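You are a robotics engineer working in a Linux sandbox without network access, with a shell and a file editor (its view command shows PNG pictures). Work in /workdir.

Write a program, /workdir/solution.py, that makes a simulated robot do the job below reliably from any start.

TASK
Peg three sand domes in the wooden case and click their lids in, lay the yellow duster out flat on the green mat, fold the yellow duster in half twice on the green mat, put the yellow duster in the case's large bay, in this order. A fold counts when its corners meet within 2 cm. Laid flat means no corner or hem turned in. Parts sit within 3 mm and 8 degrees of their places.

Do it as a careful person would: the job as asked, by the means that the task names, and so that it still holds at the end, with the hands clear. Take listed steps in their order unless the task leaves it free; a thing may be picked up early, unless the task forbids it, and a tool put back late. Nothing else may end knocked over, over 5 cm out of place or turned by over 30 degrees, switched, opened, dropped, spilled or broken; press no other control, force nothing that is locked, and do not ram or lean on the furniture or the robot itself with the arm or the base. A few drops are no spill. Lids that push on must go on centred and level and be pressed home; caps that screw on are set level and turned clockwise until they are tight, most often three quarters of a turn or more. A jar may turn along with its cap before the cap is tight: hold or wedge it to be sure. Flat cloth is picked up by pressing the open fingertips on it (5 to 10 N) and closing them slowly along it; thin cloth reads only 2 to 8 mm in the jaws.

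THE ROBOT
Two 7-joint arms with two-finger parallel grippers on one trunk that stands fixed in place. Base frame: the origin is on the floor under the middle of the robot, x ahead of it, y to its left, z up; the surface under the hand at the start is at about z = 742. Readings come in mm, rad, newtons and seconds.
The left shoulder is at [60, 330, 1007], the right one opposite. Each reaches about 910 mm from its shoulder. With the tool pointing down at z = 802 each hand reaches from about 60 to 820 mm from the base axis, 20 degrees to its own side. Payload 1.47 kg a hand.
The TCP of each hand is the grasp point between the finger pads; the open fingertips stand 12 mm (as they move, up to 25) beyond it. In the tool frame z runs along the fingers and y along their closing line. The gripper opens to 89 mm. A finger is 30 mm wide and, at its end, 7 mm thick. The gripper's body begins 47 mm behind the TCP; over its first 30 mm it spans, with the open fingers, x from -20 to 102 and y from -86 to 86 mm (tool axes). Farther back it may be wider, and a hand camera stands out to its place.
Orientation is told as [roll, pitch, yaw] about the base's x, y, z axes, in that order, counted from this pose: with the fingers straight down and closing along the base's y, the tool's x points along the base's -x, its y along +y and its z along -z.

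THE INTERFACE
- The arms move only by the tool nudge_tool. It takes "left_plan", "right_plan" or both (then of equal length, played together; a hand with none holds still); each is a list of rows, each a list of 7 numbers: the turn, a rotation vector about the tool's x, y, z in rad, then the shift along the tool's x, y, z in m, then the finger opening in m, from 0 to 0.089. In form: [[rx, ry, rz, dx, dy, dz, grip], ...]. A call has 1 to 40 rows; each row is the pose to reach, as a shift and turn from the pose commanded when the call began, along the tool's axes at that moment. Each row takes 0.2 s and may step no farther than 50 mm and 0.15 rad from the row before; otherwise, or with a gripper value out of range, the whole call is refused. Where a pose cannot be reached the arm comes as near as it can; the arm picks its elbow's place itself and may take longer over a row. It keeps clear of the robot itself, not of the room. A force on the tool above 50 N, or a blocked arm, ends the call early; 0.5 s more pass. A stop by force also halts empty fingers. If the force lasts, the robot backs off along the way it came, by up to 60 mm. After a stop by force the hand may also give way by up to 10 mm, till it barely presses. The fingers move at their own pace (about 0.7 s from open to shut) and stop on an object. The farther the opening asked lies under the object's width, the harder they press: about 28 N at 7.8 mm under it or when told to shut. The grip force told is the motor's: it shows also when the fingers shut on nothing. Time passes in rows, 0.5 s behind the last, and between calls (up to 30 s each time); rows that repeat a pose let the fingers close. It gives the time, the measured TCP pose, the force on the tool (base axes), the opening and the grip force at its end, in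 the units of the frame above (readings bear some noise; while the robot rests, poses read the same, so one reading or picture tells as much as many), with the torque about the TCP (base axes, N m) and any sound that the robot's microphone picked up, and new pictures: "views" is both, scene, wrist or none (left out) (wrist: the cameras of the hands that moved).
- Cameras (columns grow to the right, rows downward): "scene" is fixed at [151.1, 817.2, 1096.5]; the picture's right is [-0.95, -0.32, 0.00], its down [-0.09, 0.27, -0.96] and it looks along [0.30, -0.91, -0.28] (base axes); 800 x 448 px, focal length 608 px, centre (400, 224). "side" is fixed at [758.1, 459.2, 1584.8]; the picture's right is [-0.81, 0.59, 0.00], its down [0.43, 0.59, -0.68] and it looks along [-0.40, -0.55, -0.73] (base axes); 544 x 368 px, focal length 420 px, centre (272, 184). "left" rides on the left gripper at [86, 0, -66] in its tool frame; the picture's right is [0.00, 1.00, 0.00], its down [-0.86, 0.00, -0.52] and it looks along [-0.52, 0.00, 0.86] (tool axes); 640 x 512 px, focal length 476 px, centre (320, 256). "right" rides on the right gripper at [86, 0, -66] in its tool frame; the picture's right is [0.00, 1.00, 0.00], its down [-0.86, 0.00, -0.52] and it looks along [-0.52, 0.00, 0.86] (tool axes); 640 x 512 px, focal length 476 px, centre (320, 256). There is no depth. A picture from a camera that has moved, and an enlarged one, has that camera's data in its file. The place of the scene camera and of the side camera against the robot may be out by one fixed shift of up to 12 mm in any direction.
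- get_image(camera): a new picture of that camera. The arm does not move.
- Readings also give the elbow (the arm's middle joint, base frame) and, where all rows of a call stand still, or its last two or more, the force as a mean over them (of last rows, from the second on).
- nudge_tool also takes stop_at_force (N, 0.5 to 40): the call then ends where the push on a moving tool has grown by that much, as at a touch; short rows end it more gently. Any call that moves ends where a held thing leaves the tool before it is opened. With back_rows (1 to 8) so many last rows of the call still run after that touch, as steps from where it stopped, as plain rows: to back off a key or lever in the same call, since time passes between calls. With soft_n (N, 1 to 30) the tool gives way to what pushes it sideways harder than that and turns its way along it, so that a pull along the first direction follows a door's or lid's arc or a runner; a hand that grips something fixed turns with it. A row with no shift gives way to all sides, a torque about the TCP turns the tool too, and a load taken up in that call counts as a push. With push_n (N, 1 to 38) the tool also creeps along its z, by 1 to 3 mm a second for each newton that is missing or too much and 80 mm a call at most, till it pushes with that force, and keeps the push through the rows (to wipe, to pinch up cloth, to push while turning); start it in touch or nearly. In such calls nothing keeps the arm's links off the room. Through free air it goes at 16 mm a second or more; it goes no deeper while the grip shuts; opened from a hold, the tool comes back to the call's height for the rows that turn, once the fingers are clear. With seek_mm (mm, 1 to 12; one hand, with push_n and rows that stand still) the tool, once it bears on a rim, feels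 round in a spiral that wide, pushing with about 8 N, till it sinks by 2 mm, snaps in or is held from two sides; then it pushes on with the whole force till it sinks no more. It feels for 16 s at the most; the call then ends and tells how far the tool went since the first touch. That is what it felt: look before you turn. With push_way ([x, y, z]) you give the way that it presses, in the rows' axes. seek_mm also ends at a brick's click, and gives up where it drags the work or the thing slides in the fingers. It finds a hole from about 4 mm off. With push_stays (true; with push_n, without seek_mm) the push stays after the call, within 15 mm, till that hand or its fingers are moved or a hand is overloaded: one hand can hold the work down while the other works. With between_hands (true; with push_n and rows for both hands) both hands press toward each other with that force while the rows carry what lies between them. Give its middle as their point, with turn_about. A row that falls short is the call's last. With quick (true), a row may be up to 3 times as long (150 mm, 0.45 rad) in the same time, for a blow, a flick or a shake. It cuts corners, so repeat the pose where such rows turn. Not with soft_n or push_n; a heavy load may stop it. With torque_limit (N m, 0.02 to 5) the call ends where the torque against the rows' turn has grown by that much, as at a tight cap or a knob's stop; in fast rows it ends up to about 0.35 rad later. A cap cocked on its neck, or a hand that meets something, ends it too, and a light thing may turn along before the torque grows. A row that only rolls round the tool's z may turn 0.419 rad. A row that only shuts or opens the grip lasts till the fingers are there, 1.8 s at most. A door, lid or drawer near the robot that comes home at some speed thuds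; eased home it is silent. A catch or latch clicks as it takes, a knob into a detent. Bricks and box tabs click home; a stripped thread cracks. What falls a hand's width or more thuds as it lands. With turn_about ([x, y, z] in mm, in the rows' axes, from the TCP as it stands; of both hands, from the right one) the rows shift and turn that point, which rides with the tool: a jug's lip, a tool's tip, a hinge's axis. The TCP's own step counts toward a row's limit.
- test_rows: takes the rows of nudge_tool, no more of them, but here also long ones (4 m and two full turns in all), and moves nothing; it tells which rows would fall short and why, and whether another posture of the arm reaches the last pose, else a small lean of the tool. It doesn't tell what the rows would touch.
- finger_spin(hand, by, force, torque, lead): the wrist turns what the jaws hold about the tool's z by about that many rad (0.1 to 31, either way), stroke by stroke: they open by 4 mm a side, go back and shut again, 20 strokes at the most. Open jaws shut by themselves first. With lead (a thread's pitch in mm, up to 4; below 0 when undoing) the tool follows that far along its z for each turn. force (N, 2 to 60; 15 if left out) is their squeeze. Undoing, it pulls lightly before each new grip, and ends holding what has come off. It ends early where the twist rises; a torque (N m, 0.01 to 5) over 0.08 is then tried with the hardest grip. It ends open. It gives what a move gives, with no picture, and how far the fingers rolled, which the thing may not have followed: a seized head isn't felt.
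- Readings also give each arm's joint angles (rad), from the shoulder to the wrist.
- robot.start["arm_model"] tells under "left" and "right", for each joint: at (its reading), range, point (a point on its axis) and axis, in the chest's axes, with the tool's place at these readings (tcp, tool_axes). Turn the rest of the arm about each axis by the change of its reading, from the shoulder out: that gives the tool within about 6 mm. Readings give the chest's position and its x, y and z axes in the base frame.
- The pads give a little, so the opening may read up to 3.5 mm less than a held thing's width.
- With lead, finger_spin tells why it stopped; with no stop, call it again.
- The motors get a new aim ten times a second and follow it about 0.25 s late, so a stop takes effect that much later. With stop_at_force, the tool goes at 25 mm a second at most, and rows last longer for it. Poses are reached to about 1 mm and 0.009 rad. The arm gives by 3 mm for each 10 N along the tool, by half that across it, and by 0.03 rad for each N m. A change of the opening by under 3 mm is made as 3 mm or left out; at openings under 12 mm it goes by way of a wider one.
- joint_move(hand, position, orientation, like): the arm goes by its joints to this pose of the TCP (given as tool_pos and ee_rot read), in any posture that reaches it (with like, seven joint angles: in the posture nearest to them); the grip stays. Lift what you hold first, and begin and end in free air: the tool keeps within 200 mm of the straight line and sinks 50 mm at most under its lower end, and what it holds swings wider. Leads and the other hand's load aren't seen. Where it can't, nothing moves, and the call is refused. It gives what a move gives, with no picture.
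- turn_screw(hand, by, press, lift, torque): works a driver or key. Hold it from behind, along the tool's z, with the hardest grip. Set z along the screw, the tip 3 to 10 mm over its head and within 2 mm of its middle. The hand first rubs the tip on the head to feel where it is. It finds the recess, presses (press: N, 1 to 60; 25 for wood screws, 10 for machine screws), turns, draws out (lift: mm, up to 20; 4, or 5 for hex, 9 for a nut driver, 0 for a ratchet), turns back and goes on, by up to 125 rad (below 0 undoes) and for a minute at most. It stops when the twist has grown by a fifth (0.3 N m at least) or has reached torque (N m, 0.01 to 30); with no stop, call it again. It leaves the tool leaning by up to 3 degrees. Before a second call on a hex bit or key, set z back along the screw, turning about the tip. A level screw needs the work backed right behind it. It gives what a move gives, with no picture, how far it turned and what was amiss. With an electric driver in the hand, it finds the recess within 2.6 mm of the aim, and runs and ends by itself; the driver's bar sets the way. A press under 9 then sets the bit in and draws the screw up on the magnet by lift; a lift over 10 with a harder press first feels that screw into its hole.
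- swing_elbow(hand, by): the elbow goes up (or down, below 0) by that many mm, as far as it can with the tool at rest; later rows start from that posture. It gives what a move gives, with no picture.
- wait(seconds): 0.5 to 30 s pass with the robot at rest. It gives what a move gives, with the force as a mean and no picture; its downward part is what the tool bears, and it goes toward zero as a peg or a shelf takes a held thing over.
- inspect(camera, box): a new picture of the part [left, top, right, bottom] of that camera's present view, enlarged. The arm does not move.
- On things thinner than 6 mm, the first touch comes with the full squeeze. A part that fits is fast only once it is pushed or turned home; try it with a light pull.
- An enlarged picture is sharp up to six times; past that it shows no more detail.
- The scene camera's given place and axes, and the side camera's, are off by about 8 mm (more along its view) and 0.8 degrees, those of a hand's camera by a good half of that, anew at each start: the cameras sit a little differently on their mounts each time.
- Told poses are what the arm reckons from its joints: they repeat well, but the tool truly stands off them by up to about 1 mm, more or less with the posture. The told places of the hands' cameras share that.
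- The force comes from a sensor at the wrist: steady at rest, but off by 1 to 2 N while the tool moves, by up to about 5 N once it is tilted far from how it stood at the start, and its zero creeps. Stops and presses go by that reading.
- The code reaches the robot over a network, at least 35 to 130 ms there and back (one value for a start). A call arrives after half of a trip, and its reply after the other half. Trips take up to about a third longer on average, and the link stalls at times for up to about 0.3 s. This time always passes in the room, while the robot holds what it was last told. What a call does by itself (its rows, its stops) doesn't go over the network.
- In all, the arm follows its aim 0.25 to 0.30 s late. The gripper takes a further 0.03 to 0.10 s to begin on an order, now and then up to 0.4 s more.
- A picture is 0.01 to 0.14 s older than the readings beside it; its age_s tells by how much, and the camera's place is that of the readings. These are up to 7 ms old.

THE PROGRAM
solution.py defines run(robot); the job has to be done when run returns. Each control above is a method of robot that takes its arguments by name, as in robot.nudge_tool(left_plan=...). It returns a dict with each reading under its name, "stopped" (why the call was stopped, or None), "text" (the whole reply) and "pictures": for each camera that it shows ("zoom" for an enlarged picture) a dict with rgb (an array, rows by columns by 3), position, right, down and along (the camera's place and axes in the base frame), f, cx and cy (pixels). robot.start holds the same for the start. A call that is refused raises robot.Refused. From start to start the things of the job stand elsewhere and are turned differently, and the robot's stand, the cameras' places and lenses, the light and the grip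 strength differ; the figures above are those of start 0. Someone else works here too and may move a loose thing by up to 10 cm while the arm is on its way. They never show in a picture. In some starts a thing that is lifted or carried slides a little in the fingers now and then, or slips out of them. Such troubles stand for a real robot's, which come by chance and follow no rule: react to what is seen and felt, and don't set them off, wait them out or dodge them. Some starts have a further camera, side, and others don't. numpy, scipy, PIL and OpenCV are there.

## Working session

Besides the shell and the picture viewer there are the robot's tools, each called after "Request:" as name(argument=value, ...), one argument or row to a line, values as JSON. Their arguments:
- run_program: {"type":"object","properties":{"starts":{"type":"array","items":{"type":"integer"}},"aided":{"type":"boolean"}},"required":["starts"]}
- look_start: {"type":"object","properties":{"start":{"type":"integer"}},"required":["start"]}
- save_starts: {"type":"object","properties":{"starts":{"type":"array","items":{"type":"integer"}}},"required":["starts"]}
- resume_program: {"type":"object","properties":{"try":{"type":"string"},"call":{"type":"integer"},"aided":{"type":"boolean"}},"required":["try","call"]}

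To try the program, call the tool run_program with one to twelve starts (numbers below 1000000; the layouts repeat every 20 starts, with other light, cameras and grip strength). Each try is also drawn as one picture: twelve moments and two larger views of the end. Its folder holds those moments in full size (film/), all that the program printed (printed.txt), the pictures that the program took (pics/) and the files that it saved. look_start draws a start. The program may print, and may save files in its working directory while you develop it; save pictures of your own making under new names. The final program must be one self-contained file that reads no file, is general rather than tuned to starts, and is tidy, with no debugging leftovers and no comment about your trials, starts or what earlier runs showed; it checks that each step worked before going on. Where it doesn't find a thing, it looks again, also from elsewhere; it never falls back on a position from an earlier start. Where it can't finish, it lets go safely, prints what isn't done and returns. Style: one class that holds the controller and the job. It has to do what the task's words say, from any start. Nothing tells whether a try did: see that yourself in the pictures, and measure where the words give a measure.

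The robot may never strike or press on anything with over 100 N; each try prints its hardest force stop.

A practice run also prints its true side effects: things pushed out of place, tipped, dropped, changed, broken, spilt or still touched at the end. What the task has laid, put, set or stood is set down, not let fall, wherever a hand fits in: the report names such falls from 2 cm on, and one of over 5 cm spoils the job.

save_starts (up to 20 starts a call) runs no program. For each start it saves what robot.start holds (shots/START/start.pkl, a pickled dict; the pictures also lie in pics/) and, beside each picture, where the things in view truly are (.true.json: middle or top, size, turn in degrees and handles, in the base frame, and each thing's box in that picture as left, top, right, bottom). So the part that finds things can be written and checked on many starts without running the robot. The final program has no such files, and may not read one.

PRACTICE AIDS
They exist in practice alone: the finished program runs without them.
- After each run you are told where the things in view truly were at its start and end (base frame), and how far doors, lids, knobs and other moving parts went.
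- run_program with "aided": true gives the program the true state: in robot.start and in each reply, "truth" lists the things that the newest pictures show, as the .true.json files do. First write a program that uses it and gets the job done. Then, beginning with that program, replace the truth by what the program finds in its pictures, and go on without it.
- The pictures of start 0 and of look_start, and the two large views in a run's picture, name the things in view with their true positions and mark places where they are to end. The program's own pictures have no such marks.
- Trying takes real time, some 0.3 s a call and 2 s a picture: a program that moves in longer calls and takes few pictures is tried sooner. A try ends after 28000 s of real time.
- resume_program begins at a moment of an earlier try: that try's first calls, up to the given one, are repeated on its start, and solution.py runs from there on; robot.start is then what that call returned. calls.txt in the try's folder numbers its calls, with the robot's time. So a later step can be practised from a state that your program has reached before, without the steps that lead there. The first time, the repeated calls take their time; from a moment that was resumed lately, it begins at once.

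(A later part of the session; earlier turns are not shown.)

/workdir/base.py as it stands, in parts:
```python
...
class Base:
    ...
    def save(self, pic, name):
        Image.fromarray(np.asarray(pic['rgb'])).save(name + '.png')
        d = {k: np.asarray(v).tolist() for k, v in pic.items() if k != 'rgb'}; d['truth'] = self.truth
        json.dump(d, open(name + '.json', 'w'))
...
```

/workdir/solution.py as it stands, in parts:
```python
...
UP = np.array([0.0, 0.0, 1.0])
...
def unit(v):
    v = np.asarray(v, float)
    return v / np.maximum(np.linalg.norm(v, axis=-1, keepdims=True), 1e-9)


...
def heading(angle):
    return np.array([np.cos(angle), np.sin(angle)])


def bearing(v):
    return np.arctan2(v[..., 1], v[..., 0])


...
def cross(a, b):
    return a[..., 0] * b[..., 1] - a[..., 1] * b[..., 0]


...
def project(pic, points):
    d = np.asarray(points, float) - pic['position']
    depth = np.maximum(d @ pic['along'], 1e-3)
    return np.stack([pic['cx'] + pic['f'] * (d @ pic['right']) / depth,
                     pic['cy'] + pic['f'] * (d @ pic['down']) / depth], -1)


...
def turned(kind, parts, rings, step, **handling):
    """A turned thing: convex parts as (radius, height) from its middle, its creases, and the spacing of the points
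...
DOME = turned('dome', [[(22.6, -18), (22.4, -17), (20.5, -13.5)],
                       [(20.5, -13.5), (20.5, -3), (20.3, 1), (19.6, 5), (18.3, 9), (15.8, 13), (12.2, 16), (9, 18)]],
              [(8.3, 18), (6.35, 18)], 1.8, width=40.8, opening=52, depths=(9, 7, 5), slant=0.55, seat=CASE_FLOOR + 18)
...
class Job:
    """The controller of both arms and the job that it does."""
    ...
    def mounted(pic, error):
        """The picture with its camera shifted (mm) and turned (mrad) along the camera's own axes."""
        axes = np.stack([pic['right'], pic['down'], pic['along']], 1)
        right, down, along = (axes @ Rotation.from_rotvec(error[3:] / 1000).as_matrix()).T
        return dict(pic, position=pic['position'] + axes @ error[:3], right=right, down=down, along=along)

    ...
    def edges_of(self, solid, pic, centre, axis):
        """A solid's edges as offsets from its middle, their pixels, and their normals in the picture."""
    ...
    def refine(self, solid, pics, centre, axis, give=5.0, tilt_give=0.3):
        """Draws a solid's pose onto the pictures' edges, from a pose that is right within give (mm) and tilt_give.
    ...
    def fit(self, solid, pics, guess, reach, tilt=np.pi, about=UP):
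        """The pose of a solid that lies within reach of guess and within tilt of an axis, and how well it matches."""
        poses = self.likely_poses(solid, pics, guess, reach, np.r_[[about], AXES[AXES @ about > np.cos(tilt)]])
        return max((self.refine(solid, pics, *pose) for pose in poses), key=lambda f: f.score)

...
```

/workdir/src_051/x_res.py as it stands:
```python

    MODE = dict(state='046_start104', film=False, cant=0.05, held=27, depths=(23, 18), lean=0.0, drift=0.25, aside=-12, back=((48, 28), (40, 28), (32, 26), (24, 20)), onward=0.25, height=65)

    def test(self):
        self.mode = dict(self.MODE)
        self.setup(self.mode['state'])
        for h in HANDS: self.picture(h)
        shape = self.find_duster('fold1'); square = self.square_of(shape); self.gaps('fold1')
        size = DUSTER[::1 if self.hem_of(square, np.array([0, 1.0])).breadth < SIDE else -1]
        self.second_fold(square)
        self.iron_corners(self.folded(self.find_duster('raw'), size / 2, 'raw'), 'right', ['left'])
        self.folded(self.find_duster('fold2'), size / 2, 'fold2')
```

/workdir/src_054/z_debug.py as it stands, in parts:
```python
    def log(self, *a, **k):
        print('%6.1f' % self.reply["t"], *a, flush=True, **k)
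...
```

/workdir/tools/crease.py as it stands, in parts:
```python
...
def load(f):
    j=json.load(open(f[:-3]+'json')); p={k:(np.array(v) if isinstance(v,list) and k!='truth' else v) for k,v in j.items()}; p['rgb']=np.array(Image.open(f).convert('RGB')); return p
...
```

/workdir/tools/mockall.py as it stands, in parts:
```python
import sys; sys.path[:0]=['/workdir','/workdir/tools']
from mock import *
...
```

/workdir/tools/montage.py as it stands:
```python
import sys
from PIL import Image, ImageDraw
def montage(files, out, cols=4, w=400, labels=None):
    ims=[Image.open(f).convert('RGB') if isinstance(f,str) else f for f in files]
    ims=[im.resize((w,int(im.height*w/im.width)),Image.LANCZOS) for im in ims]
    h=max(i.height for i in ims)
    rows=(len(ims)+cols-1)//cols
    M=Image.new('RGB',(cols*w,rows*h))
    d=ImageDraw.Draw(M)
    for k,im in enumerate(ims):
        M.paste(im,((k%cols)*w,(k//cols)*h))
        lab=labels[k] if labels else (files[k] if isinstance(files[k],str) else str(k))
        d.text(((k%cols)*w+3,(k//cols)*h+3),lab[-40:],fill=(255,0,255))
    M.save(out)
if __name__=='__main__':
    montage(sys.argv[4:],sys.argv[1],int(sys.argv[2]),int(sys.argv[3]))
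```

View /workdir/tmp/a.png

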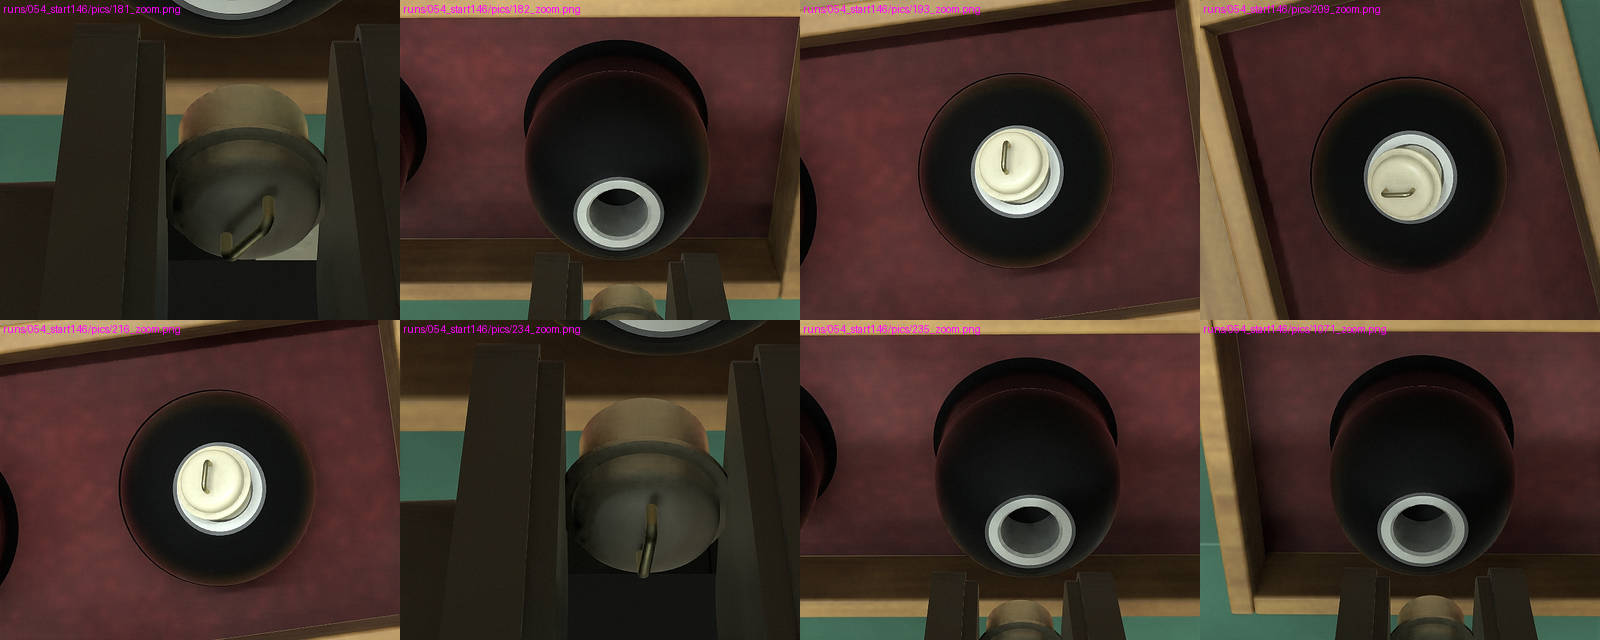

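```bash
cd /workdir; cat > tools/ins2.py <<'E'
import re,sys,glob,numpy as np
num=lambda s:np.array([float(v) for v in re.findall(r'-?\d+\.?\d*(?:e[+-]\d+)?',s)])
for d in sys.argv[1:]:
    first=False; out=[]
    try: L=open(d+'/log.txt').readlines()
    except Exception: continue
    for l in L:
        m=re.findall(r'\[([^\]]*)\]',l); w=l.split()
        if len(w)<3: continue
        if w[1]=='gripped': first=True
        if w[1]=='held' and first: exp=num(m[1])-num(m[0])*[1,-1,-1]
        if w[1]=='slid' and first and w[2] in('lid','dome'):
            first=False; out.append([w[2][0]+'(%4.1f %4.1f %4.1f)'%tuple(num(m[0])-exp),''])
        if w[1]=='in' and w[2][0]=='[' and out: out[-1][1]+='*'
    if out: print(d[5:].replace('_start','_'),' '.join(a+b.ljust(3) for a,b in out[:7]))
E
python3 tools/ins2.py runs/054_* runs/02[0-4]_* | cut -c1-170
```

```text
054_140 d( 0.3  0.6  1.1)*   d( 0.7  0.7  0.8)*   d( 0.3  0.5  0.6)*   l( 0.4  0.4  0.4)*   l( 0.3  0.7 -2.2)*   l( 1.1  1.0  0.4)*  
054_142 d( 0.9 -0.1 -0.4)**  d( 0.8 -0.3  0.7)*   d( 0.4 -0.4  0.2)*   l( 1.1 -0.2 -0.4)*   l( 0.0 -0.2  0.0)*   l(-0.1  0.0 -0.1)*  
054_144 d(-0.1  0.4  0.8)*   d(-0.6  0.4  0.2)*   d( 0.5  0.3 -0.0)*   l( 0.8  0.0 -0.1)*   l(-0.1  0.0  0.3)*   l( 0.0  0.4  0.3)*  
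054_146 d( 0.7  1.6  1.7)*   d(-1.4  1.8  1.3)*   d(-0.8  1.4  0.7)**** l(-0.7  1.6  0.9)*   l( 0.0  1.6  1.2)***** l( 0.1  1.4  1.5)***** l(-1.0  1.2  0.7)*  
054_148 d( 1.0 -1.1  1.5)*   d( 0.3 -1.2  1.4)*   d( 0.7 -1.3  1.7)*   l( 0.7 -1.3  1.2)**  l( 0.6 -1.5  0.4)*   l( 0.7 -1.3  0.9)*  
054_151 d(-0.2  0.1  0.6)**  d( 0.1  0.3  0.3)*   d( 0.2  0.3  0.5)**  l( 0.5  0.1 -0.1)*   l(-0.5  0.1 -0.1)*   l( 0.1  0.1  0.2)*  
054_153 d( 1.0  0.6  0.2)*   d( 0.4  0.6  0.3)*   d( 0.4  0.6  0.7)*   l( 1.1  0.6 -1.7)*   l( 0.4  0.4  0.2)*   l( 0.6  0.8 -0.3)*  
054_154 d( 0.5  0.3  0.2)*   d(-0.1  0.2  0.1)*   d(-0.2  0.4  0.2)**  l( 0.1  0.4 -0.6)*   l(-0.1  0.4 -0.6)*   l(-0.5  0.1  0.3)*  
054_155 d(-0.3  1.0  0.4)*   d(-1.2  0.8 -0.1)*   d( 0.0  0.9  0.2)*   l(-1.1  0.9 -0.2)*   l( 0.0  0.7 -0.4)*   l(-0.2  0.8  0.0)*  
054_156 d(-0.2  0.5  0.3)*   d(-1.5  0.4  1.2)*   d( 0.2  0.1  1.6)*   l(-0.6  0.5  0.0)*   l(-0.3  0.3  0.1)*   l(-0.3  0.3  0.1)*  
054_158 d( 0.2 -0.1  1.0)**  d( 3.7  0.0 -0.1)** 
054_159 d( 0.1 -0.6  0.8)*   d( 0.0 -0.4 -0.1)*   d( 0.4 -0.6  0.2)*   l(-0.1 -0.4 -0.2)*   l( 0.2 -0.5  0.1)*   l( 0.4 -1.0  0.0)*  
020_22 d(-0.6  0.9 -1.2)*   d( 0.2  0.6  0.3)*   d(-0.8  0.3 -0.1)*   l(-0.2  0.4 -0.6)*   l( 0.3  0.6 -0.3)*   l( 0.0  0.5 -0.1)*  
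020_33 d( 1.0  0.7  0.8)*   d( 0.2  0.7  1.4)*   d( 0.1  1.0  0.6)**  l( 0.0  0.7 -0.1)*   l(-0.3  0.6  0.2)*   l(-0.1  0.6  0.1)*  
020_37 d(-0.2  1.2 -0.1)*   d( 0.2  0.4  0.4)*   d(-0.0  0.5  0.7)*   l(-0.2  0.4 -0.3)*   l(-0.5  0.6 -0.2)*   l(-0.3  0.6 -1.6)*  
```

```bash
cd /workdir; P=runs/054_start158/pics; ls $P | grep png | tail -32 | tr '\n' ' '; cat runs/054_start158/printed.txt | tail -5; tail -32 runs/054_start158/calls.txt | head -0
```

```text
110_zoom.png 123_zoom.png 125_zoom.png 128_left.png 130_left.png 131_zoom.png 133_zoom.png 143_zoom.png 144_zoom.png 146_zoom.png 147_zoom.png 156_zoom.png 157_zoom.png 170_zoom.png 172_zoom.png 175_left.png 178_left.png 179_zoom.png 181_zoom.png 183_left.png 186_left.png 187_zoom.png 189_left.png 191_left.png 192_zoom.png 194_left.png 197_left.png 198_zoom.png 200_left.png 201_zoom.png 203_zoom.png 205_left.png real 528
```

```bash
cd /workdir; P=runs/054_start158/pics; python3 tools/montage.py tmp/a.png 4 400 $P/175_left.png $P/178_left.png $P/179_zoom.png $P/181_zoom.png $P/186_left.png $P/194_left.png $P/201_zoom.png $P/203_zoom.png
```

```text
(no output)
```

View /workdir/tmp/a.png

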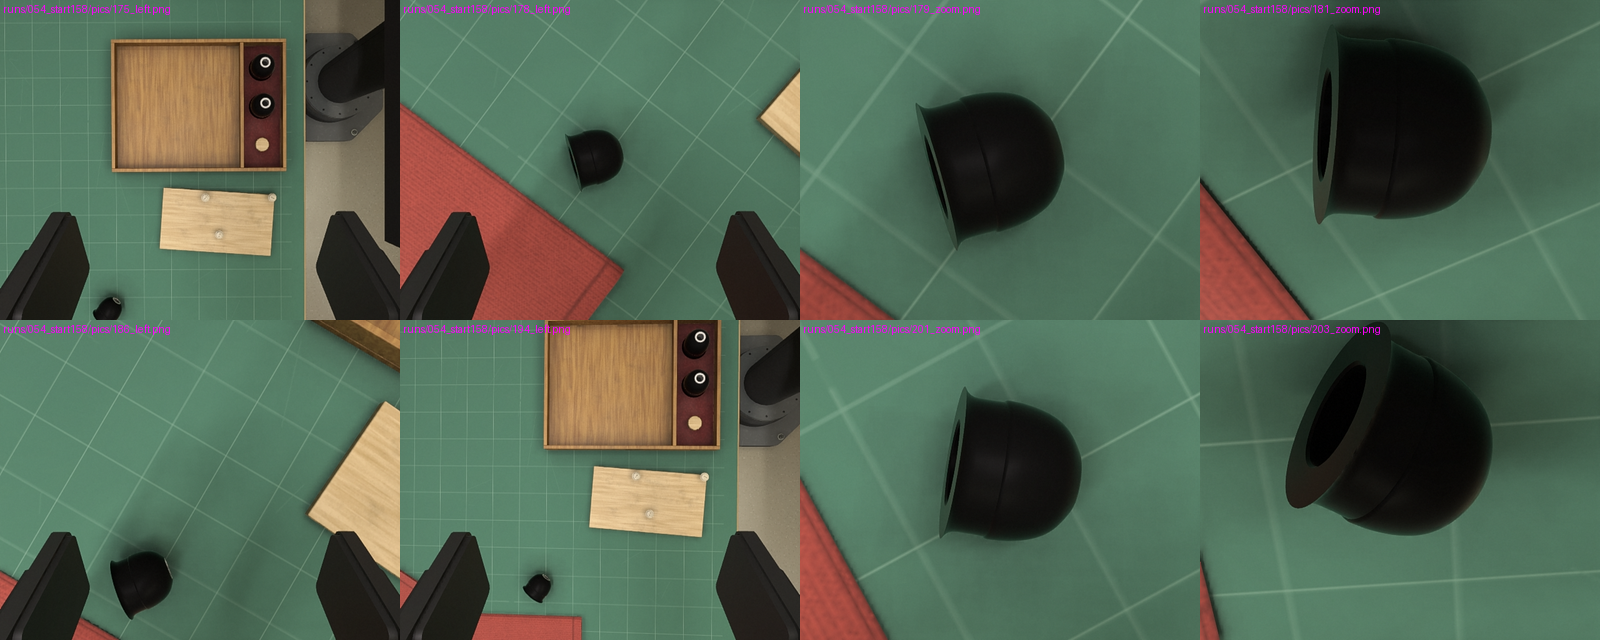

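```bash
cd /workdir; cat > tools/domefit.py <<'E'
import sys,json; sys.path[:0]=['/workdir','/workdir/tools']
import solution; from solution import *; from util import load
from PIL import Image
job=Job.__new__(Job); job.log=lambda *a,**k:None
cal=np.array([-1.5, 4.2, 0.4, -3.9, 5.7, 3.1])
def L(n):
    p=load('runs/054_start158/pics/%s_zoom'%n); p['cx']-=0.5; p['cy']-=0.5
    return job.mounted(p,cal)
if len(sys.argv)>1: exec(sys.argv[1]); solution.DOME=DOME
outs=[]
for names in (['179'],['179','181'],['201'],['201','203']):
    pics=[L(n) for n in names]
    f=job.fit(DOME,pics,np.array([696.5,556.8,763.]),8)
    print(names,np.round(f.centre,1),round(np.degrees(f.tilt),1),round(bearing(f.axis),2),round(f.match,2),round(f.score))
    if len(names)==2:
        for p in pics:
            im=np.clip(np.sqrt(p['rgb']/255.)*300,0,255).astype(np.uint8).copy()
            for u,v in job.edges_of(DOME,p,f.centre,f.axis)[1]: cv2.circle(im,(int(u),int(v)),2,(255,0,0),-1)
            outs.append(cv2.resize(im,(640,512)))
Image.fromarray(np.vstack([np.hstack(outs[:2]),np.hstack(outs[2:])])).save('tmp/a.png')
E
python3 tools/domefit.py
```

```text
['179'] [696.4 557.3 761.6] 3.4 -2.37 0.37 26
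['179', '181'] [697.4 558.4 759.4] 86.0 0.94 0.34 35
['201'] [696.1 556.8 761.1] 71.1 -2.21 0.42 31
['201', '203'] [696.5 556.7 762.4] 69.0 -1.98 0.26 52
```

View /workdir/tmp/a.png

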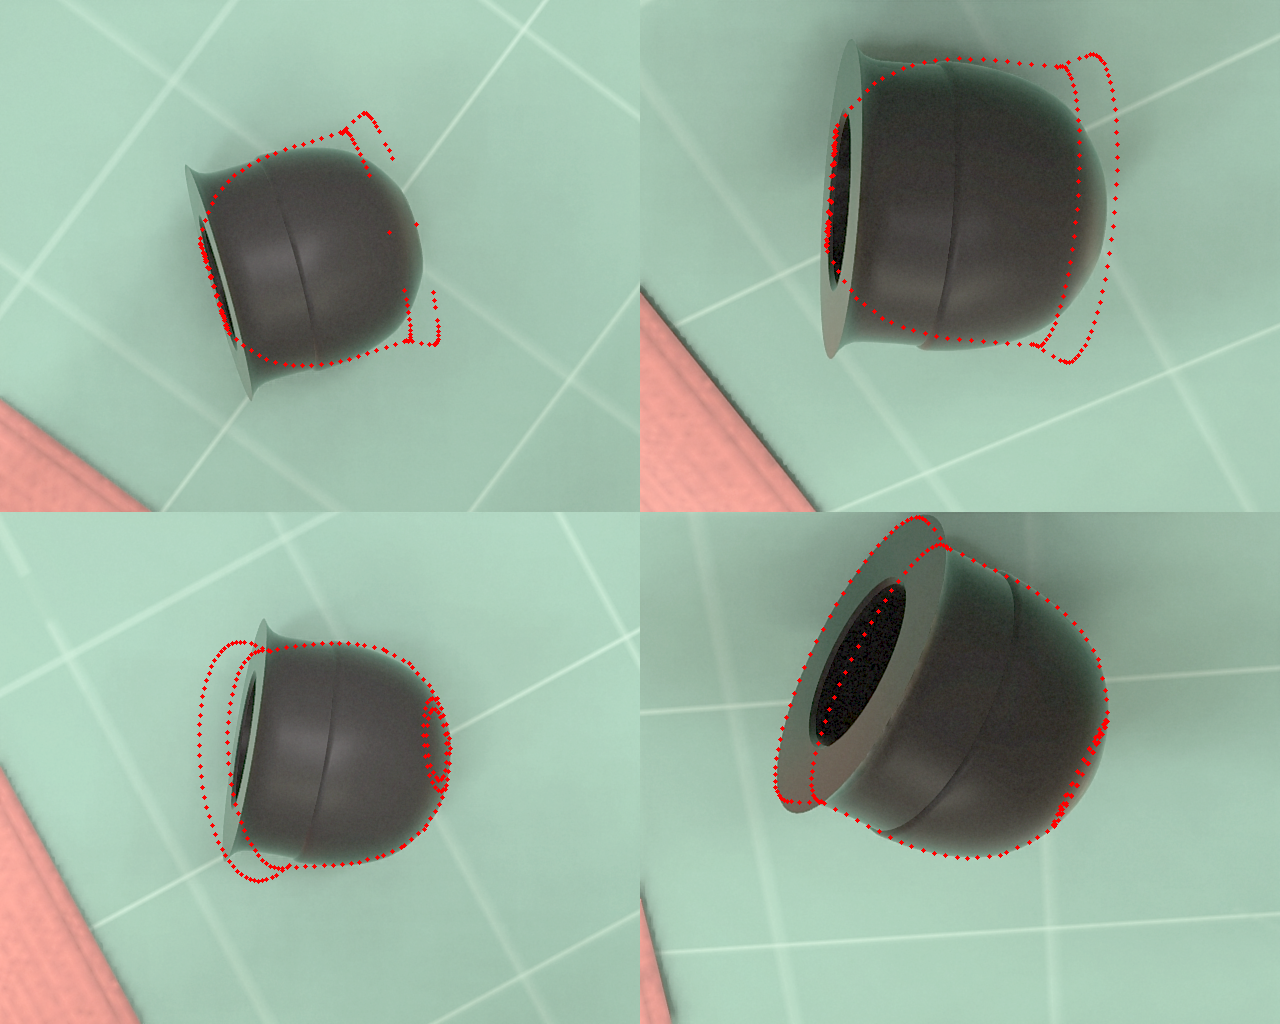

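```bash
cd /workdir; cat > tools/domeprof.py <<'E'
import sys,json; sys.path[:0]=['/workdir','/workdir/tools']
import solution; from solution import *; from util import load
from PIL import Image
job=Job.__new__(Job); job.log=lambda *a,**k:None
cal=np.array([-1.5, 4.2, 0.4, -3.9, 5.7, 3.1])
def L(n):
    p=load('runs/054_start158/pics/%s_zoom'%n); p['cx']-=0.5; p['cy']-=0.5
    return job.mounted(p,cal)
pics=[L(n) for n in ('179','181','201','203')]
D=turned('dome', [[(22.6, -18), (20, -15.5)],[(20, -15.5), (20, -3),(20.5,-2), (20.3, 1), (19.6, 5), (18.3, 9), (15.8, 13), (12.2, 16), (9, 18)]],[(8.3, 18), (6.35, 18),(22.6,-18),(13,-18)], 1.8)
t=np.radians(98); ax=np.r_[heading(-2.22)*np.sin(t),np.cos(t)]
f=SimpleNamespace(centre=np.array([696.5,556.8,762.]),axis=ax)
for _ in range(3): f=job.refine(D,pics,f.centre,f.axis)
print(np.round(f.centre,1),round(np.degrees(f.tilt),1),round(bearing(f.axis),2),round(f.match,2),round(f.score),np.round(f.slips,1))
e1=unit(np.cross(f.axis,UP)); e2=np.cross(f.axis,e1); th=np.linspace(0,6.283,90)
ring=np.outer(np.cos(th),e1)+np.outer(np.sin(th),e2)
for z in np.r_[np.arange(-19,-12,0.5),np.arange(-12,19.1,1)]:
    row=[]
    for p,s in zip(pics,f.slips):
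        g=cv2.GaussianBlur(p['rgb'][...,1].astype(np.float32),(0,0),1)
        best=0
        for r in np.arange(3,25,0.1):
            uv=project(p,f.centre+s+f.axis*z+r*ring).astype(np.float32)
            v=cv2.remap(g,uv[None],None,cv2.INTER_LINEAR)[0]
            if (v>0.55*np.median(g[:40])).sum()<2: best=r
            else: break
        row.append(round(best,1))
    print(z,row)
outs=[]
for p,s in zip(pics,f.slips):
    im=np.clip(np.sqrt(p['rgb']/255.)*300,0,255).astype(np.uint8).copy()
    for u,v in job.edges_of(D,p,f.centre+s,f.axis)[1]: cv2.circle(im,(int(u),int(v)),2,(255,0,0),-1)
    outs.append(cv2.resize(im,(640,512)))
Image.fromarray(np.vstack([np.hstack(outs[:2]),np.hstack(outs[2:])])).save('tmp/a.png')
E
python3 tools/domeprof.py
```

```text
[696.6 557.5 761.8] 98.3 -2.23 0.62 328 [[ 0.1  0.2  0. ]
 [ 0.   0.1  0. ]
 [-0.1 -0.1  0. ]
 [-0.  -0.2 -0. ]]
-19.0 [np.float64(4.5), np.float64(4.6), np.float64(4.1), np.float64(18.6)]
-18.5 [np.float64(11.3), np.float64(9.5), np.float64(11.0), np.float64(20.3)]
-18.0 [np.float64(12.8), np.float64(12.6), np.float64(12.8), np.float64(21.9)]
-17.5 [np.float64(8.2), np.float64(9.5), np.float64(10.0), np.float64(21.6)]
-17.0 [0, np.float64(5.3), np.float64(4.5), np.float64(20.8)]
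-16.5 [np.float64(3.9), 0, 0, np.float64(20.0)]
-16.0 [np.float64(11.7), 0, 0, np.float64(19.3)]
-15.5 [np.float64(19.2), 0, np.float64(8.3), np.float64(18.7)]
-15.0 [np.float64(19.7), 0, np.float64(14.2), np.float64(18.1)]
-14.5 [np.float64(19.7), np.float64(6.0), np.float64(19.7), np.float64(17.6)]
-14.0 [np.float64(19.6), np.float64(10.0), np.float64(19.7), np.float64(17.2)]
-13.5 [np.float64(19.6), np.float64(14.1), np.float64(19.6), np.float64(16.8)]
-13.0 [np.float64(19.6), np.float64(18.1), np.float64(19.6), np.float64(17.2)]
-12.5 [np.float64(19.6), np.float64(19.1), np.float64(19.7), np.float64(17.1)]
-12.0 [np.float64(19.6), np.float64(19.1), np.float64(19.7), np.float64(17.9)]
-11.0 [np.float64(19.6), np.float64(19.1), np.float64(19.7), np.float64(18.5)]
-10.0 [np.float64(19.6), np.float64(19.2), np.float64(19.7), np.float64(18.8)]
-9.0 [np.float64(19.6), np.float64(19.2), np.float64(19.7), np.float64(18.9)]
-8.0 [np.float64(19.7), np.float64(19.2), np.float64(19.7), np.float64(19.0)]
-7.0 [np.float64(19.7), np.float64(19.3), np.float64(19.8), np.float64(19.0)]
-6.0 [np.float64(19.8), np.float64(19.3), np.float64(19.8), np.float64(19.1)]
-5.0 [np.float64(20.3), np.float64(19.5), np.float64(20.4), np.float64(19.1)]
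-4.0 [np.float64(20.4), np.float64(20.1), np.float64(20.4), np.float64(19.2)]
-3.0 [np.float64(20.4), np.float64(20.0), np.float64(20.4), np.float64(19.9)]
-2.0 [np.float64(20.3), np.float64(20.0), np.float64(20.4), np.float64(19.9)]
-1.0 [np.float64(20.3), np.float64(19.9), np.float64(20.4), np.float64(19.8)]
0.0 [np.float64(20.3), np.float64(19.8), np.float64(20.3), np.float64(19.7)]
1.0 [np.float64(20.2), np.float64(19.6), np.float64(20.1), np.float64(19.5)]
2.0 [np.float64(20.0), np.float64(19.5), np.float64(20.0), np.float64(19.3)]
3.0 [np.float64(19.8), np.float64(19.4), np.float64(19.9), np.float64(19.1)]
4.0 [np.float64(19.6), np.float64(19.2), np.float64(19.7), np.float64(18.9)]
5.0 [np.float64(19.4), np.float64(18.9), np.float64(19.5), np.float64(18.7)]
6.0 [np.float64(19.1), np.float64(18.7), np.float64(19.2), np.float64(18.5)]
7.0 [np.float64(18.9), np.float64(18.4), np.float64(18.9), np.float64(18.2)]
8.0 [np.float64(18.5), np.float64(18.1), np.float64(18.6), np.float64(17.8)]
9.0 [np.float64(18.1), np.float64(17.7), np.float64(18.2), np.float64(17.4)]
10.0 [np.float64(17.7), np.float64(17.2), np.float64(17.7), np.float64(17.0)]
11.0 [np.float64(17.2), np.float64(16.8), np.float64(17.2), np.float64(16.5)]
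12.0 [np.float64(16.5), np.float64(16.1), np.float64(16.6), np.float64(15.9)]
13.0 [np.float64(15.8), np.float64(15.4), np.float64(15.9), np.float64(15.2)]
14.0 [np.float64(14.9), np.float64(14.5), np.float64(15.0), np.float64(14.2)]
15.0 [np.float64(13.8), np.float64(13.3), np.float64(13.9), np.float64(13.1)]
16.0 [np.float64(12.5), np.float64(11.7), np.float64(12.6), np.float64(11.7)]
17.0 [np.float64(11.1), np.float64(10.2), np.float64(11.2), np.float64(10.1)]
18.0 [np.float64(9.5), np.float64(8.4), np.float64(9.6), np.float64(8.4)]
19.0 [np.float64(6.6), np.float64(6.6), np.float64(7.1), np.float64(6.7)]
```

View /workdir/tmp/a.png

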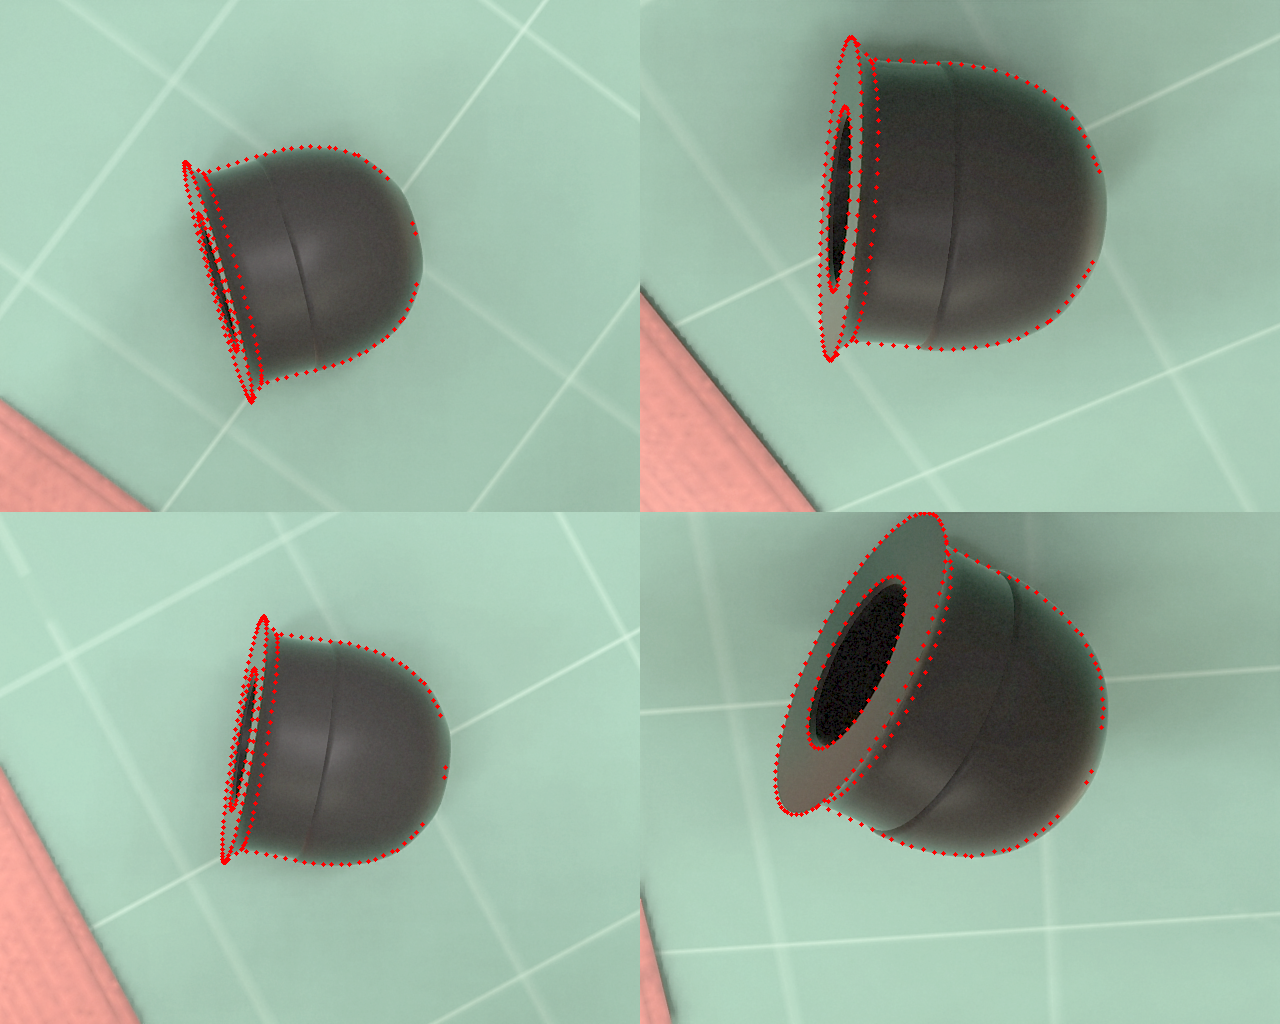

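```bash
cd /workdir; cat tools/ed.py; cat src/x_parts.py src/x_res.py tools/rs.sh tools/state.py; grep -E "TROUBLE|STOPPED|set down|OVER" runs/054_start142/log.txt | cut -c1-170 | head -30
```

```text
import re
def sub(f,a,b):
    f='/workdir/src/'+f; s=open(f).read(); assert s.count(a)==1,(f,a,s.count(a)); open(f,'w').write(s.replace(a,b))
def meth(f,name,new):
    f='/workdir/src/'+f; s=open(f).read()
    m=re.search(r'(    @staticmethod\n)?    def '+name+r'\(.*?(?=\n    def |\n    @static|\n    # ---|\Z)',s,re.S); assert m,name
    open(f,'w').write(s[:m.start()]+new.strip('\n')+'\n'+s[m.end():] if new else s[:m.start()]+s[m.end()+1:])

    def test(self):
        self.mode = dict(parts=7)
        self.survey()
        self.log('domes', self.fit_parts(DOME, self.pegged, self.peg_dome))
        if all(self.pegged): self.log('lids', self.fit_parts(LID, self.lidded, self.click_lid))
        self.travel({h: self.rest_pose(h) for h in HANDS}, 860)


def run(robot):
    import traceback, io, contextlib
    job = Job(robot)
    with open('log.txt', 'w') as f, contextlib.redirect_stdout(f):
        try:
            job.test()
        except Exception:
            print(traceback.format_exc())
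    print('real %.0f' % (time.time() - job.t0), job.pegged, job.lidded)

    MODE = dict(state='046_start104', smooth=0.025, allow=(8.5, 20, 20))

    def test(self):
        self.setup(self.mode['state'])
        for h in HANDS: self.picture(h)
        self.tag = 'fold1'
        square = self.square_of(self.find_duster())
        size = DUSTER[::1 if self.hem_of(square, np.array([0, 1.0])).breadth < SIDE else -1]
        square = self.finish_fold(size / [1, 2], 8.5)
        self.tag = 'raw'
        self.second_fold(square)
        self.iron_corners(self.folded(self.find_duster(), size / 2, 40), ['right'])
        self.tag = 'slid'
        self.iron_corners(self.folded(self.find_duster(), size / 2, 40), ['left'])
        self.tag = 'fold2'
        self.folded(self.find_duster(), size / 2, 30)
#!/bin/bash
d=$(ls -d /workdir/runs/* | tail -1); echo $d
grep -v "PIC\|press\|worked\|shut\|lifted\|elbow\|stance\|TRUE corners\|TRUE freed\|TRUE ironed\|joints off" $d/log.txt | cut -c1-200
import sys,re,ast
src=open('/workdir/src/y_state.py').read().split('\n')
S={}
for name in sys.argv[1:]:
    log=open(f'/workdir/runs/{name}/log.txt').read()
    cal=ast.literal_eval(re.search(r'CAL (\[.*?\])',log).group(1))[:12]
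    m=re.search(r'mat \[\s*(\S+)\s+(\S+)\] near (\S+)',log)
    case=ast.literal_eval(re.search(r'OVER case (\[.*?\])',log).group(1))
    S[name]=dict(cal=cal,mat=[float(m.group(1)),float(m.group(2))],near=float(m.group(3)),case=case)
    t=float(re.findall(r'(\S+) GAPS fold1',log)[0])
    calls=[l for l in open(f'/workdir/runs/{name}/calls.txt') if abs(float(l.split()[1])-t)<1.0]
    print(name,t,calls)
src[0]='    STATES = '+repr(S)
open('/workdir/src/y_state.py','w').write('\n'.join(src))
  33.3 OVER case [391.33, 149.52, 0.0] board [355.89, 350.26, -0.0] {'dome': [[267, 405], [413, 402], [331, 308]], 'lid': [[339, 417], [261, 275], [399, 358], [416, 437],
  93.3 OVER case [391.45, 149.7, 0.0] board [355.99, 350.02, 0.0] {'dome': [[412, 402], [331, 309]], 'lid': [[339, 418], [262, 275], [400, 359], [423, 434]]}
 139.7 OVER case [391.75, 149.79, 0.0] board [355.65, 350.01, 0.0] {'dome': [[331, 308]], 'lid': [[339, 418], [261, 275], [400, 359]]}
 181.9 OVER case [392.1, 149.33, 0.0] board [356.05, 349.51, 0.0] {'dome': [], 'lid': [[339, 416], [263, 274], [400, 358]]}
 235.2 OVER case [391.91, 149.75, 0.0] board [356.15, 349.76, 0.0] {'dome': [], 'lid': [[262, 275], [399, 358]]}
 257.4 OVER case [391.44, 149.77, 0.0] board [355.22, 361.23, 0.01] {'dome': [], 'lid': [[262, 274], [398, 370]]}
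 281.2 set down at [513. 324. 742.] yaw -3.16 tip 0.05 tilt 2.15 drop -0.5
 295.3 OVER case [391.62, 148.73, 0.01] board [354.96, 361.41, 0.01] {'dome': [], 'lid': [[513, 323], [398, 370]]}
 315.8 set down at [565. 348. 742.] yaw -4.31 tip 1.10 tilt 1.14 drop -1.0
 331.9 OVER case [391.86, 148.53, 0.01] board [355.21, 361.04, 0.01] {'dome': [], 'lid': [[566, 350], [398, 370]]}
 389.9 OVER case [391.89, 148.72, 0.01] board [355.26, 361.47, 0.01] {'dome': [], 'lid': [[573, 403]]}
 411.0 set down at [588. 347. 742.] yaw -4.31 tip 1.10 tilt 0.19 drop 0.1
 424.7 OVER case [391.69, 148.92, 0.01] board [355.03, 361.67, 0.01] {'dome': [], 'lid': [[587, 349]]}
 830.7 STOPPED stopped in row 3 (right hand): the held thing left the tool; the commanded pose is now the measured one []
 860.1 OVER case [391.6, 148.44, 0.01] board [354.98, 361.3, 0.01] {'dome': [], 'lid': []}
1175.5 TROUBLE a pinch missed
```

```bash
cd /workdir; grep -vE "press|worked|shut|PIC|stance|elbow|joints off|  hem |TRUE corners" runs/054_start154/log.txt | cut -c1-230 | awk '$1>560' | head -150 | grep -nE "TROUBLE|STOPPED|FOLDED|ROUND|DO |MISS|GAPS fold2|laid|up |taut" | cut -c1-250
```

```text
1: 562.9 FOLDED slid off 8.2 [165. 156.] over [-4.0, 5.0, 4.0, -1.0] wavy 3 blunt [3.0, 4.0, 3.0, 3.0] skew 0 rucks 345
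7: 587.1 FOLDED fold2 off 9.2 [165. 156.] over [-2.0, 3.0, 5.0, 10.0] wavy 7 blunt [3.0, 4.0, 9.0, 1.0] skew 5 rucks 249
8: 587.1 GAPS fold2 [[-3, 2, 1], [1, 0, 4], [7, -5, 8], [-6, 4, 16]] near [5.0, 5.0, 9.0, 14.0] max 18
31: 643.5 FOLDED bay0 off 16.7 [165. 156.] over [-11.0, -3.0, 6.0, 13.0] wavy 7 blunt [1.0, 3.0, 6.0, 3.0] skew 4 rucks 100
36: 656.4 FOLDED bay off 22.9 [165. 156.] over [-10.0, -3.0, 6.0, 20.0] wavy 7 blunt [2.0, 3.0, 6.0, 6.0] skew 8 rucks 90
38: 656.4 TROUBLE! the duster's corners do not meet
41: 669.5 ROUND after 305 area 29088 ('sides', [161.0, 175.0, 184.0, 163.0], 'wavy', 11, 'blunt', [1.0, 6.0, 7.0, 8.0], 'skew', 13, 'rucks', 386)
42: 669.5 DO fetch
44: 701.1 ROUND after 347 area 19610 ('sides', [94.0, 203.0, 116.0, 185.0], 'wavy', 20, 'blunt', [20.0, 17.0, 8.0, 6.0], 'skew', 13, 'rucks', 27)
48: 701.1 DO one
50: 729.5 laid r [686.0, -336.7, 786.5] o[-3.15, 0.0, 0.0] F[0.2, 0.0, 0.1] w2.8 ff27.9
52: 741.6 ROUND after 299 area 27008 ('sides', [204.0, 196.0, 56.0, 239.0], 'wavy', 30, 'blunt', [14.0, 19.0, 24.0, 9.0], 'skew', 72, 'rucks', 494)
53: 741.6 DO ends
56: 763.2 up l [732.9, -118.6, 1090.1] o[-4.44, 0.6, -0.45] F[2.6, 1.3, 0.1] w2.8 ff28.2 | r [740.1, -255.5, 1089.6] o[-4.7, 0.26, 0.1] F[-0.3, -0.2, -0.1] w4.9 ff18.4
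57: 765.5 taut from 124 to 179 l [732.6, -92.9, 1090.9] o[-4.45, 0.56, -0.42] F[2.2, -0.3, 0.2] w2.8 ff27.4 | r [739.8, -280.6, 1089.9] o[-4.7, 0.25, -0.03] F[-0.1, 1.8, -0.2] w4.9 ff18.7
58: 774.7 laid l [421.1, 2.6, 779.4] o[-4.44, 0.0, -0.0] F[-0.6, -1.1, 1.1] w2.8 ff27.6 | r [421.6, -166.7, 779.4] o[-4.7, 0.0, 0.0] F[0.2, 0.8, 1.1] w4.5 ff18.1
61: 783.4 ROUND after 291 area 30127 ('sides', [189.0, 183.0, 129.0, 209.0], 'wavy', 19, 'blunt', [12.0, 1.0, 19.0, 2.0], 'skew', 39, 'rucks', 280)
64: 783.4 DO one
66: 806.0 laid r [686.0, -335.2, 784.4] o[-2.07, 0.0, 0.0] F[-0.3, -0.1, -0.2] w3.1 ff28.3
68: 815.7 ROUND after 159 area 42900 ('sides', [239.0, 216.0, 343.0, 176.0], 'wavy', 15, 'blunt', [23.0, 5.0, 26.0, 18.0], 'skew', 200, 'rucks', 0)
69: 815.7 DO ends
72: 840.3 MISS ['left'] {'left': array(0.), 'right': array(2.1)}
74: 857.4 up l [736.1, -31.5, 1087.9] o[-4.69, 0.5, -0.25] F[2.2, 1.5, -0.4] w2.1 ff28.1 | r [739.1, -345.1, 1088.9] o[-4.7, 0.25, -0.05] F[-0.4, 0.0, 0.2] w2.1 ff22.3
75: 860.1 taut from 307 to 389 l [735.3, 8.6, 1089.5] o[-4.7, 0.43, -0.26] F[1.8, -0.6, -0.6] w2.1 ff27.8 | r [739.3, -377.0, 1091.3] o[-4.7, 0.25, -0.38] F[-0.2, 2.2, 0.4] w2.1 ff22.5
76: 866.9 laid l [424.2, 4.7, 777.8] o[-4.7, 0.01, 0.0] F[-0.4, -1.0, 0.6] w2.1 ff27.8 | r [419.9, -369.5, 783.3] o[-4.7, 0.0, -0.3] F[0.2, 1.1, 0.6] w2.1 ff22.9
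78: 879.4 ROUND after inf area 48906 None
80: 879.4 DO hem+1
83: 892.9 MISS ['right'] {'left': array(3.5), 'right': array(0.7)}
86: 908.9 up l [371.7, -52.6, 1097.6] o[-3.67, -0.0, 0.0] F[-0.6, -0.2, -0.2] w3.5 ff27.9 | r [379.1, -256.0, 1102.2] o[-2.27, -0.39, -0.2] F[0.6, 0.1, -0.3] w2.1 ff27.4
87: 910.5 taut from 208 to 230 l [370.8, -42.8, 1098.1] o[-3.67, -0.0, -0.01] F[-0.7, -1.7, 0.2] w3.5 ff27.6 | r [379.6, -268.0, 1102.1] o[-2.27, -0.42, -0.19] F[0.3, 1.6, -0.3] w2.1 ff27.8
88: 915.9 laid l [702.1, -43.9, 788.8] o[-3.66, 0.2, -0.04] F[0.1, 0.1, -0.1] w3.5 ff27.8 | r [706.9, -269.9, 786.9] o[-2.27, 0.0, 0.0] F[-0.2, 0.7, -0.1] w2.1 ff27.4
90: 928.1 ROUND after 96 area 72276 ('sides', [210.0, 336.0, 295.0, 260.0], 'wavy', 18, 'blunt', [19.0, 8.0, 22.0, 2.0], 'skew', 19, 'rucks', 645)
94: 928.1 DO one
96: 952.6 laid r [684.6, -336.5, 783.5] o[-3.15, 0.0, 0.0] F[0.3, 0.1, 0.3] w2.1 ff28.2
97: 962.0 ROUND after inf area 29995 None
98: 962.0 DO ends
101: 983.8 up l [732.9, -62.4, 1089.9] o[-4.71, 0.55, -0.3] F[2.0, 1.6, -0.1] w2.8 ff12.6 | r [739.5, -314.1, 1087.5] o[-4.71, 0.25, 0.0] F[-0.3, 0.2, 0.1] w11.5 ff24.0
102: 986.3 taut from 244 to 317 l [733.6, -27.1, 1089.8] o[-4.71, 0.5, -0.28] F[1.7, -1.0, 0.1] w2.8 ff12.5 | r [739.5, -345.1, 1089.1] o[-4.71, 0.25, -0.23] F[0.1, 2.9, 0.0] w11.5 ff22.7
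103: 993.1 laid l [419.4, 4.6, 782.1] o[-4.71, -0.0, 0.0] F[-0.6, -1.9, 0.9] w2.8 ff12.8 | r [420.7, -305.2, 779.7] o[-4.71, 0.0, 0.0] F[0.1, 1.6, 0.1] w11.5 ff24.1
104:1002.9 ROUND after inf area 53163 None
106:1002.9 DO hem+1
109:1029.0 up l [371.0, -51.3, 1097.0] o[-3.03, 0.0, 0.0] F[-0.9, -0.3, 0.4] w2.4 ff26.2 | r [381.1, -258.2, 1102.2] o[-2.31, -0.4, -0.2] F[0.6, 0.1, -0.3] w3.5 ff27.8
110:1030.4 taut from 212 to 226 l [370.9, -44.6, 1097.7] o[-3.04, 0.01, -0.0] F[-0.6, -1.3, 0.3] w2.4 ff26.0 | r [380.7, -265.7, 1102.2] o[-2.31, -0.42, -0.19] F[0.0, 1.2, -0.4] w3.5 ff28.2
111:1035.7 laid l [700.6, -47.2, 788.0] o[-3.03, 0.2, -0.05] F[0.5, 0.7, 0.0] w2.4 ff25.4 | r [705.5, -268.9, 786.0] o[-2.32, -0.0, -0.0] F[0.1, 0.1, 0.0] w3.5 ff27.8
113:1045.9 ROUND after 104 area 70800 ('sides', [198.0, 267.0, 301.0, 318.0], 'wavy', 11, 'blunt', [11.0, 14.0, 8.0, 10.0], 'skew', 40, 'rucks', 411)
115:1045.9 DO hem-1
118:1061.9 up l [735.0, -47.3, 1102.7] o[-3.13, 0.5, -0.35] F[2.1, 1.1, 0.3] w2.4 ff27.8 | r [739.6, -262.0, 1100.2] o[-3.13, 0.3, 0.0] F[0.1, 0.4, 0.2] w2.4 ff28.4
119:1063.5 taut from 206 to 227 l [734.3, -37.9, 1102.8] o[-3.14, 0.49, -0.32] F[2.2, 0.2, -0.2] w2.4 ff27.4 | r [739.9, -272.0, 1100.8] o[-3.14, 0.29, 0.0] F[0.0, 1.5, 0.0] w2.4 ff27.5
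120:1068.7 laid l [411.4, -50.1, 786.0] o[-3.13, 0.0, 0.0] F[-0.5, -0.1, 0.5] w2.4 ff27.8 | r [410.8, -269.4, 786.2] o[-3.13, 0.0, -0.0] F[0.1, 0.5, 0.0] w2.4 ff28.4
122:1078.1 ROUND after 5 area 102847 ('sides', [305.0, 330.0, 315.0, 334.0], 'wavy', 5, 'blunt', [2.0, 2.0, 7.0, 3.0], 'skew', 14, 'rucks', 131)
126:1093.2 STOPPED stopped in row 3 (right hand): the held thing left the tool; the commanded pose is now the measured one []
127:1093.2 TROUBLE! stopped in row 3 (right hand): the held thing left the tool; the commanded pose is now the measured one
128:1103.2 ROUND after 42 area 89158 ('sides', [343.0, 310.0, 265.0, 290.0], 'wavy', 13, 'blunt', [11.0, 17.0, 17.0, 4.0], 'skew', 14, 'rucks', 579)
131:1103.2 DO hem+1
135:1125.2 STOPPED stopped in row 3 (left hand): the held thing left the tool; the commanded pose is now the measured one []
136:1125.2 TROUBLE stopped in row 3 (left hand): the held thing left the tool; the commanded pose is now the measured one
137:1137.9 ROUND after inf area 58154 None
140:1137.9 DO one
142:1161.6 STOPPED stopped in row 14 (right hand): the force on the tool passed its limit at 50 N (the readings are from after the stop); the commanded pose is now the measured one []
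143:1161.6 TROUBLE stopped in row 14 (right hand): the force on the tool passed its limit at 50 N (the readings are from after the stop); the commanded pose is now the measured one
144:1167.8 ROUND after inf area 21221 None
147:1167.8 DO one
149:1183.0 STOPPED stopped in row 13 (right hand): the held thing left the tool; the commanded pose is now the measured one []
150:1183.0 TROUBLE stopped in row 13 (right hand): the held thing left the tool; the commanded pose is now the measured one
```

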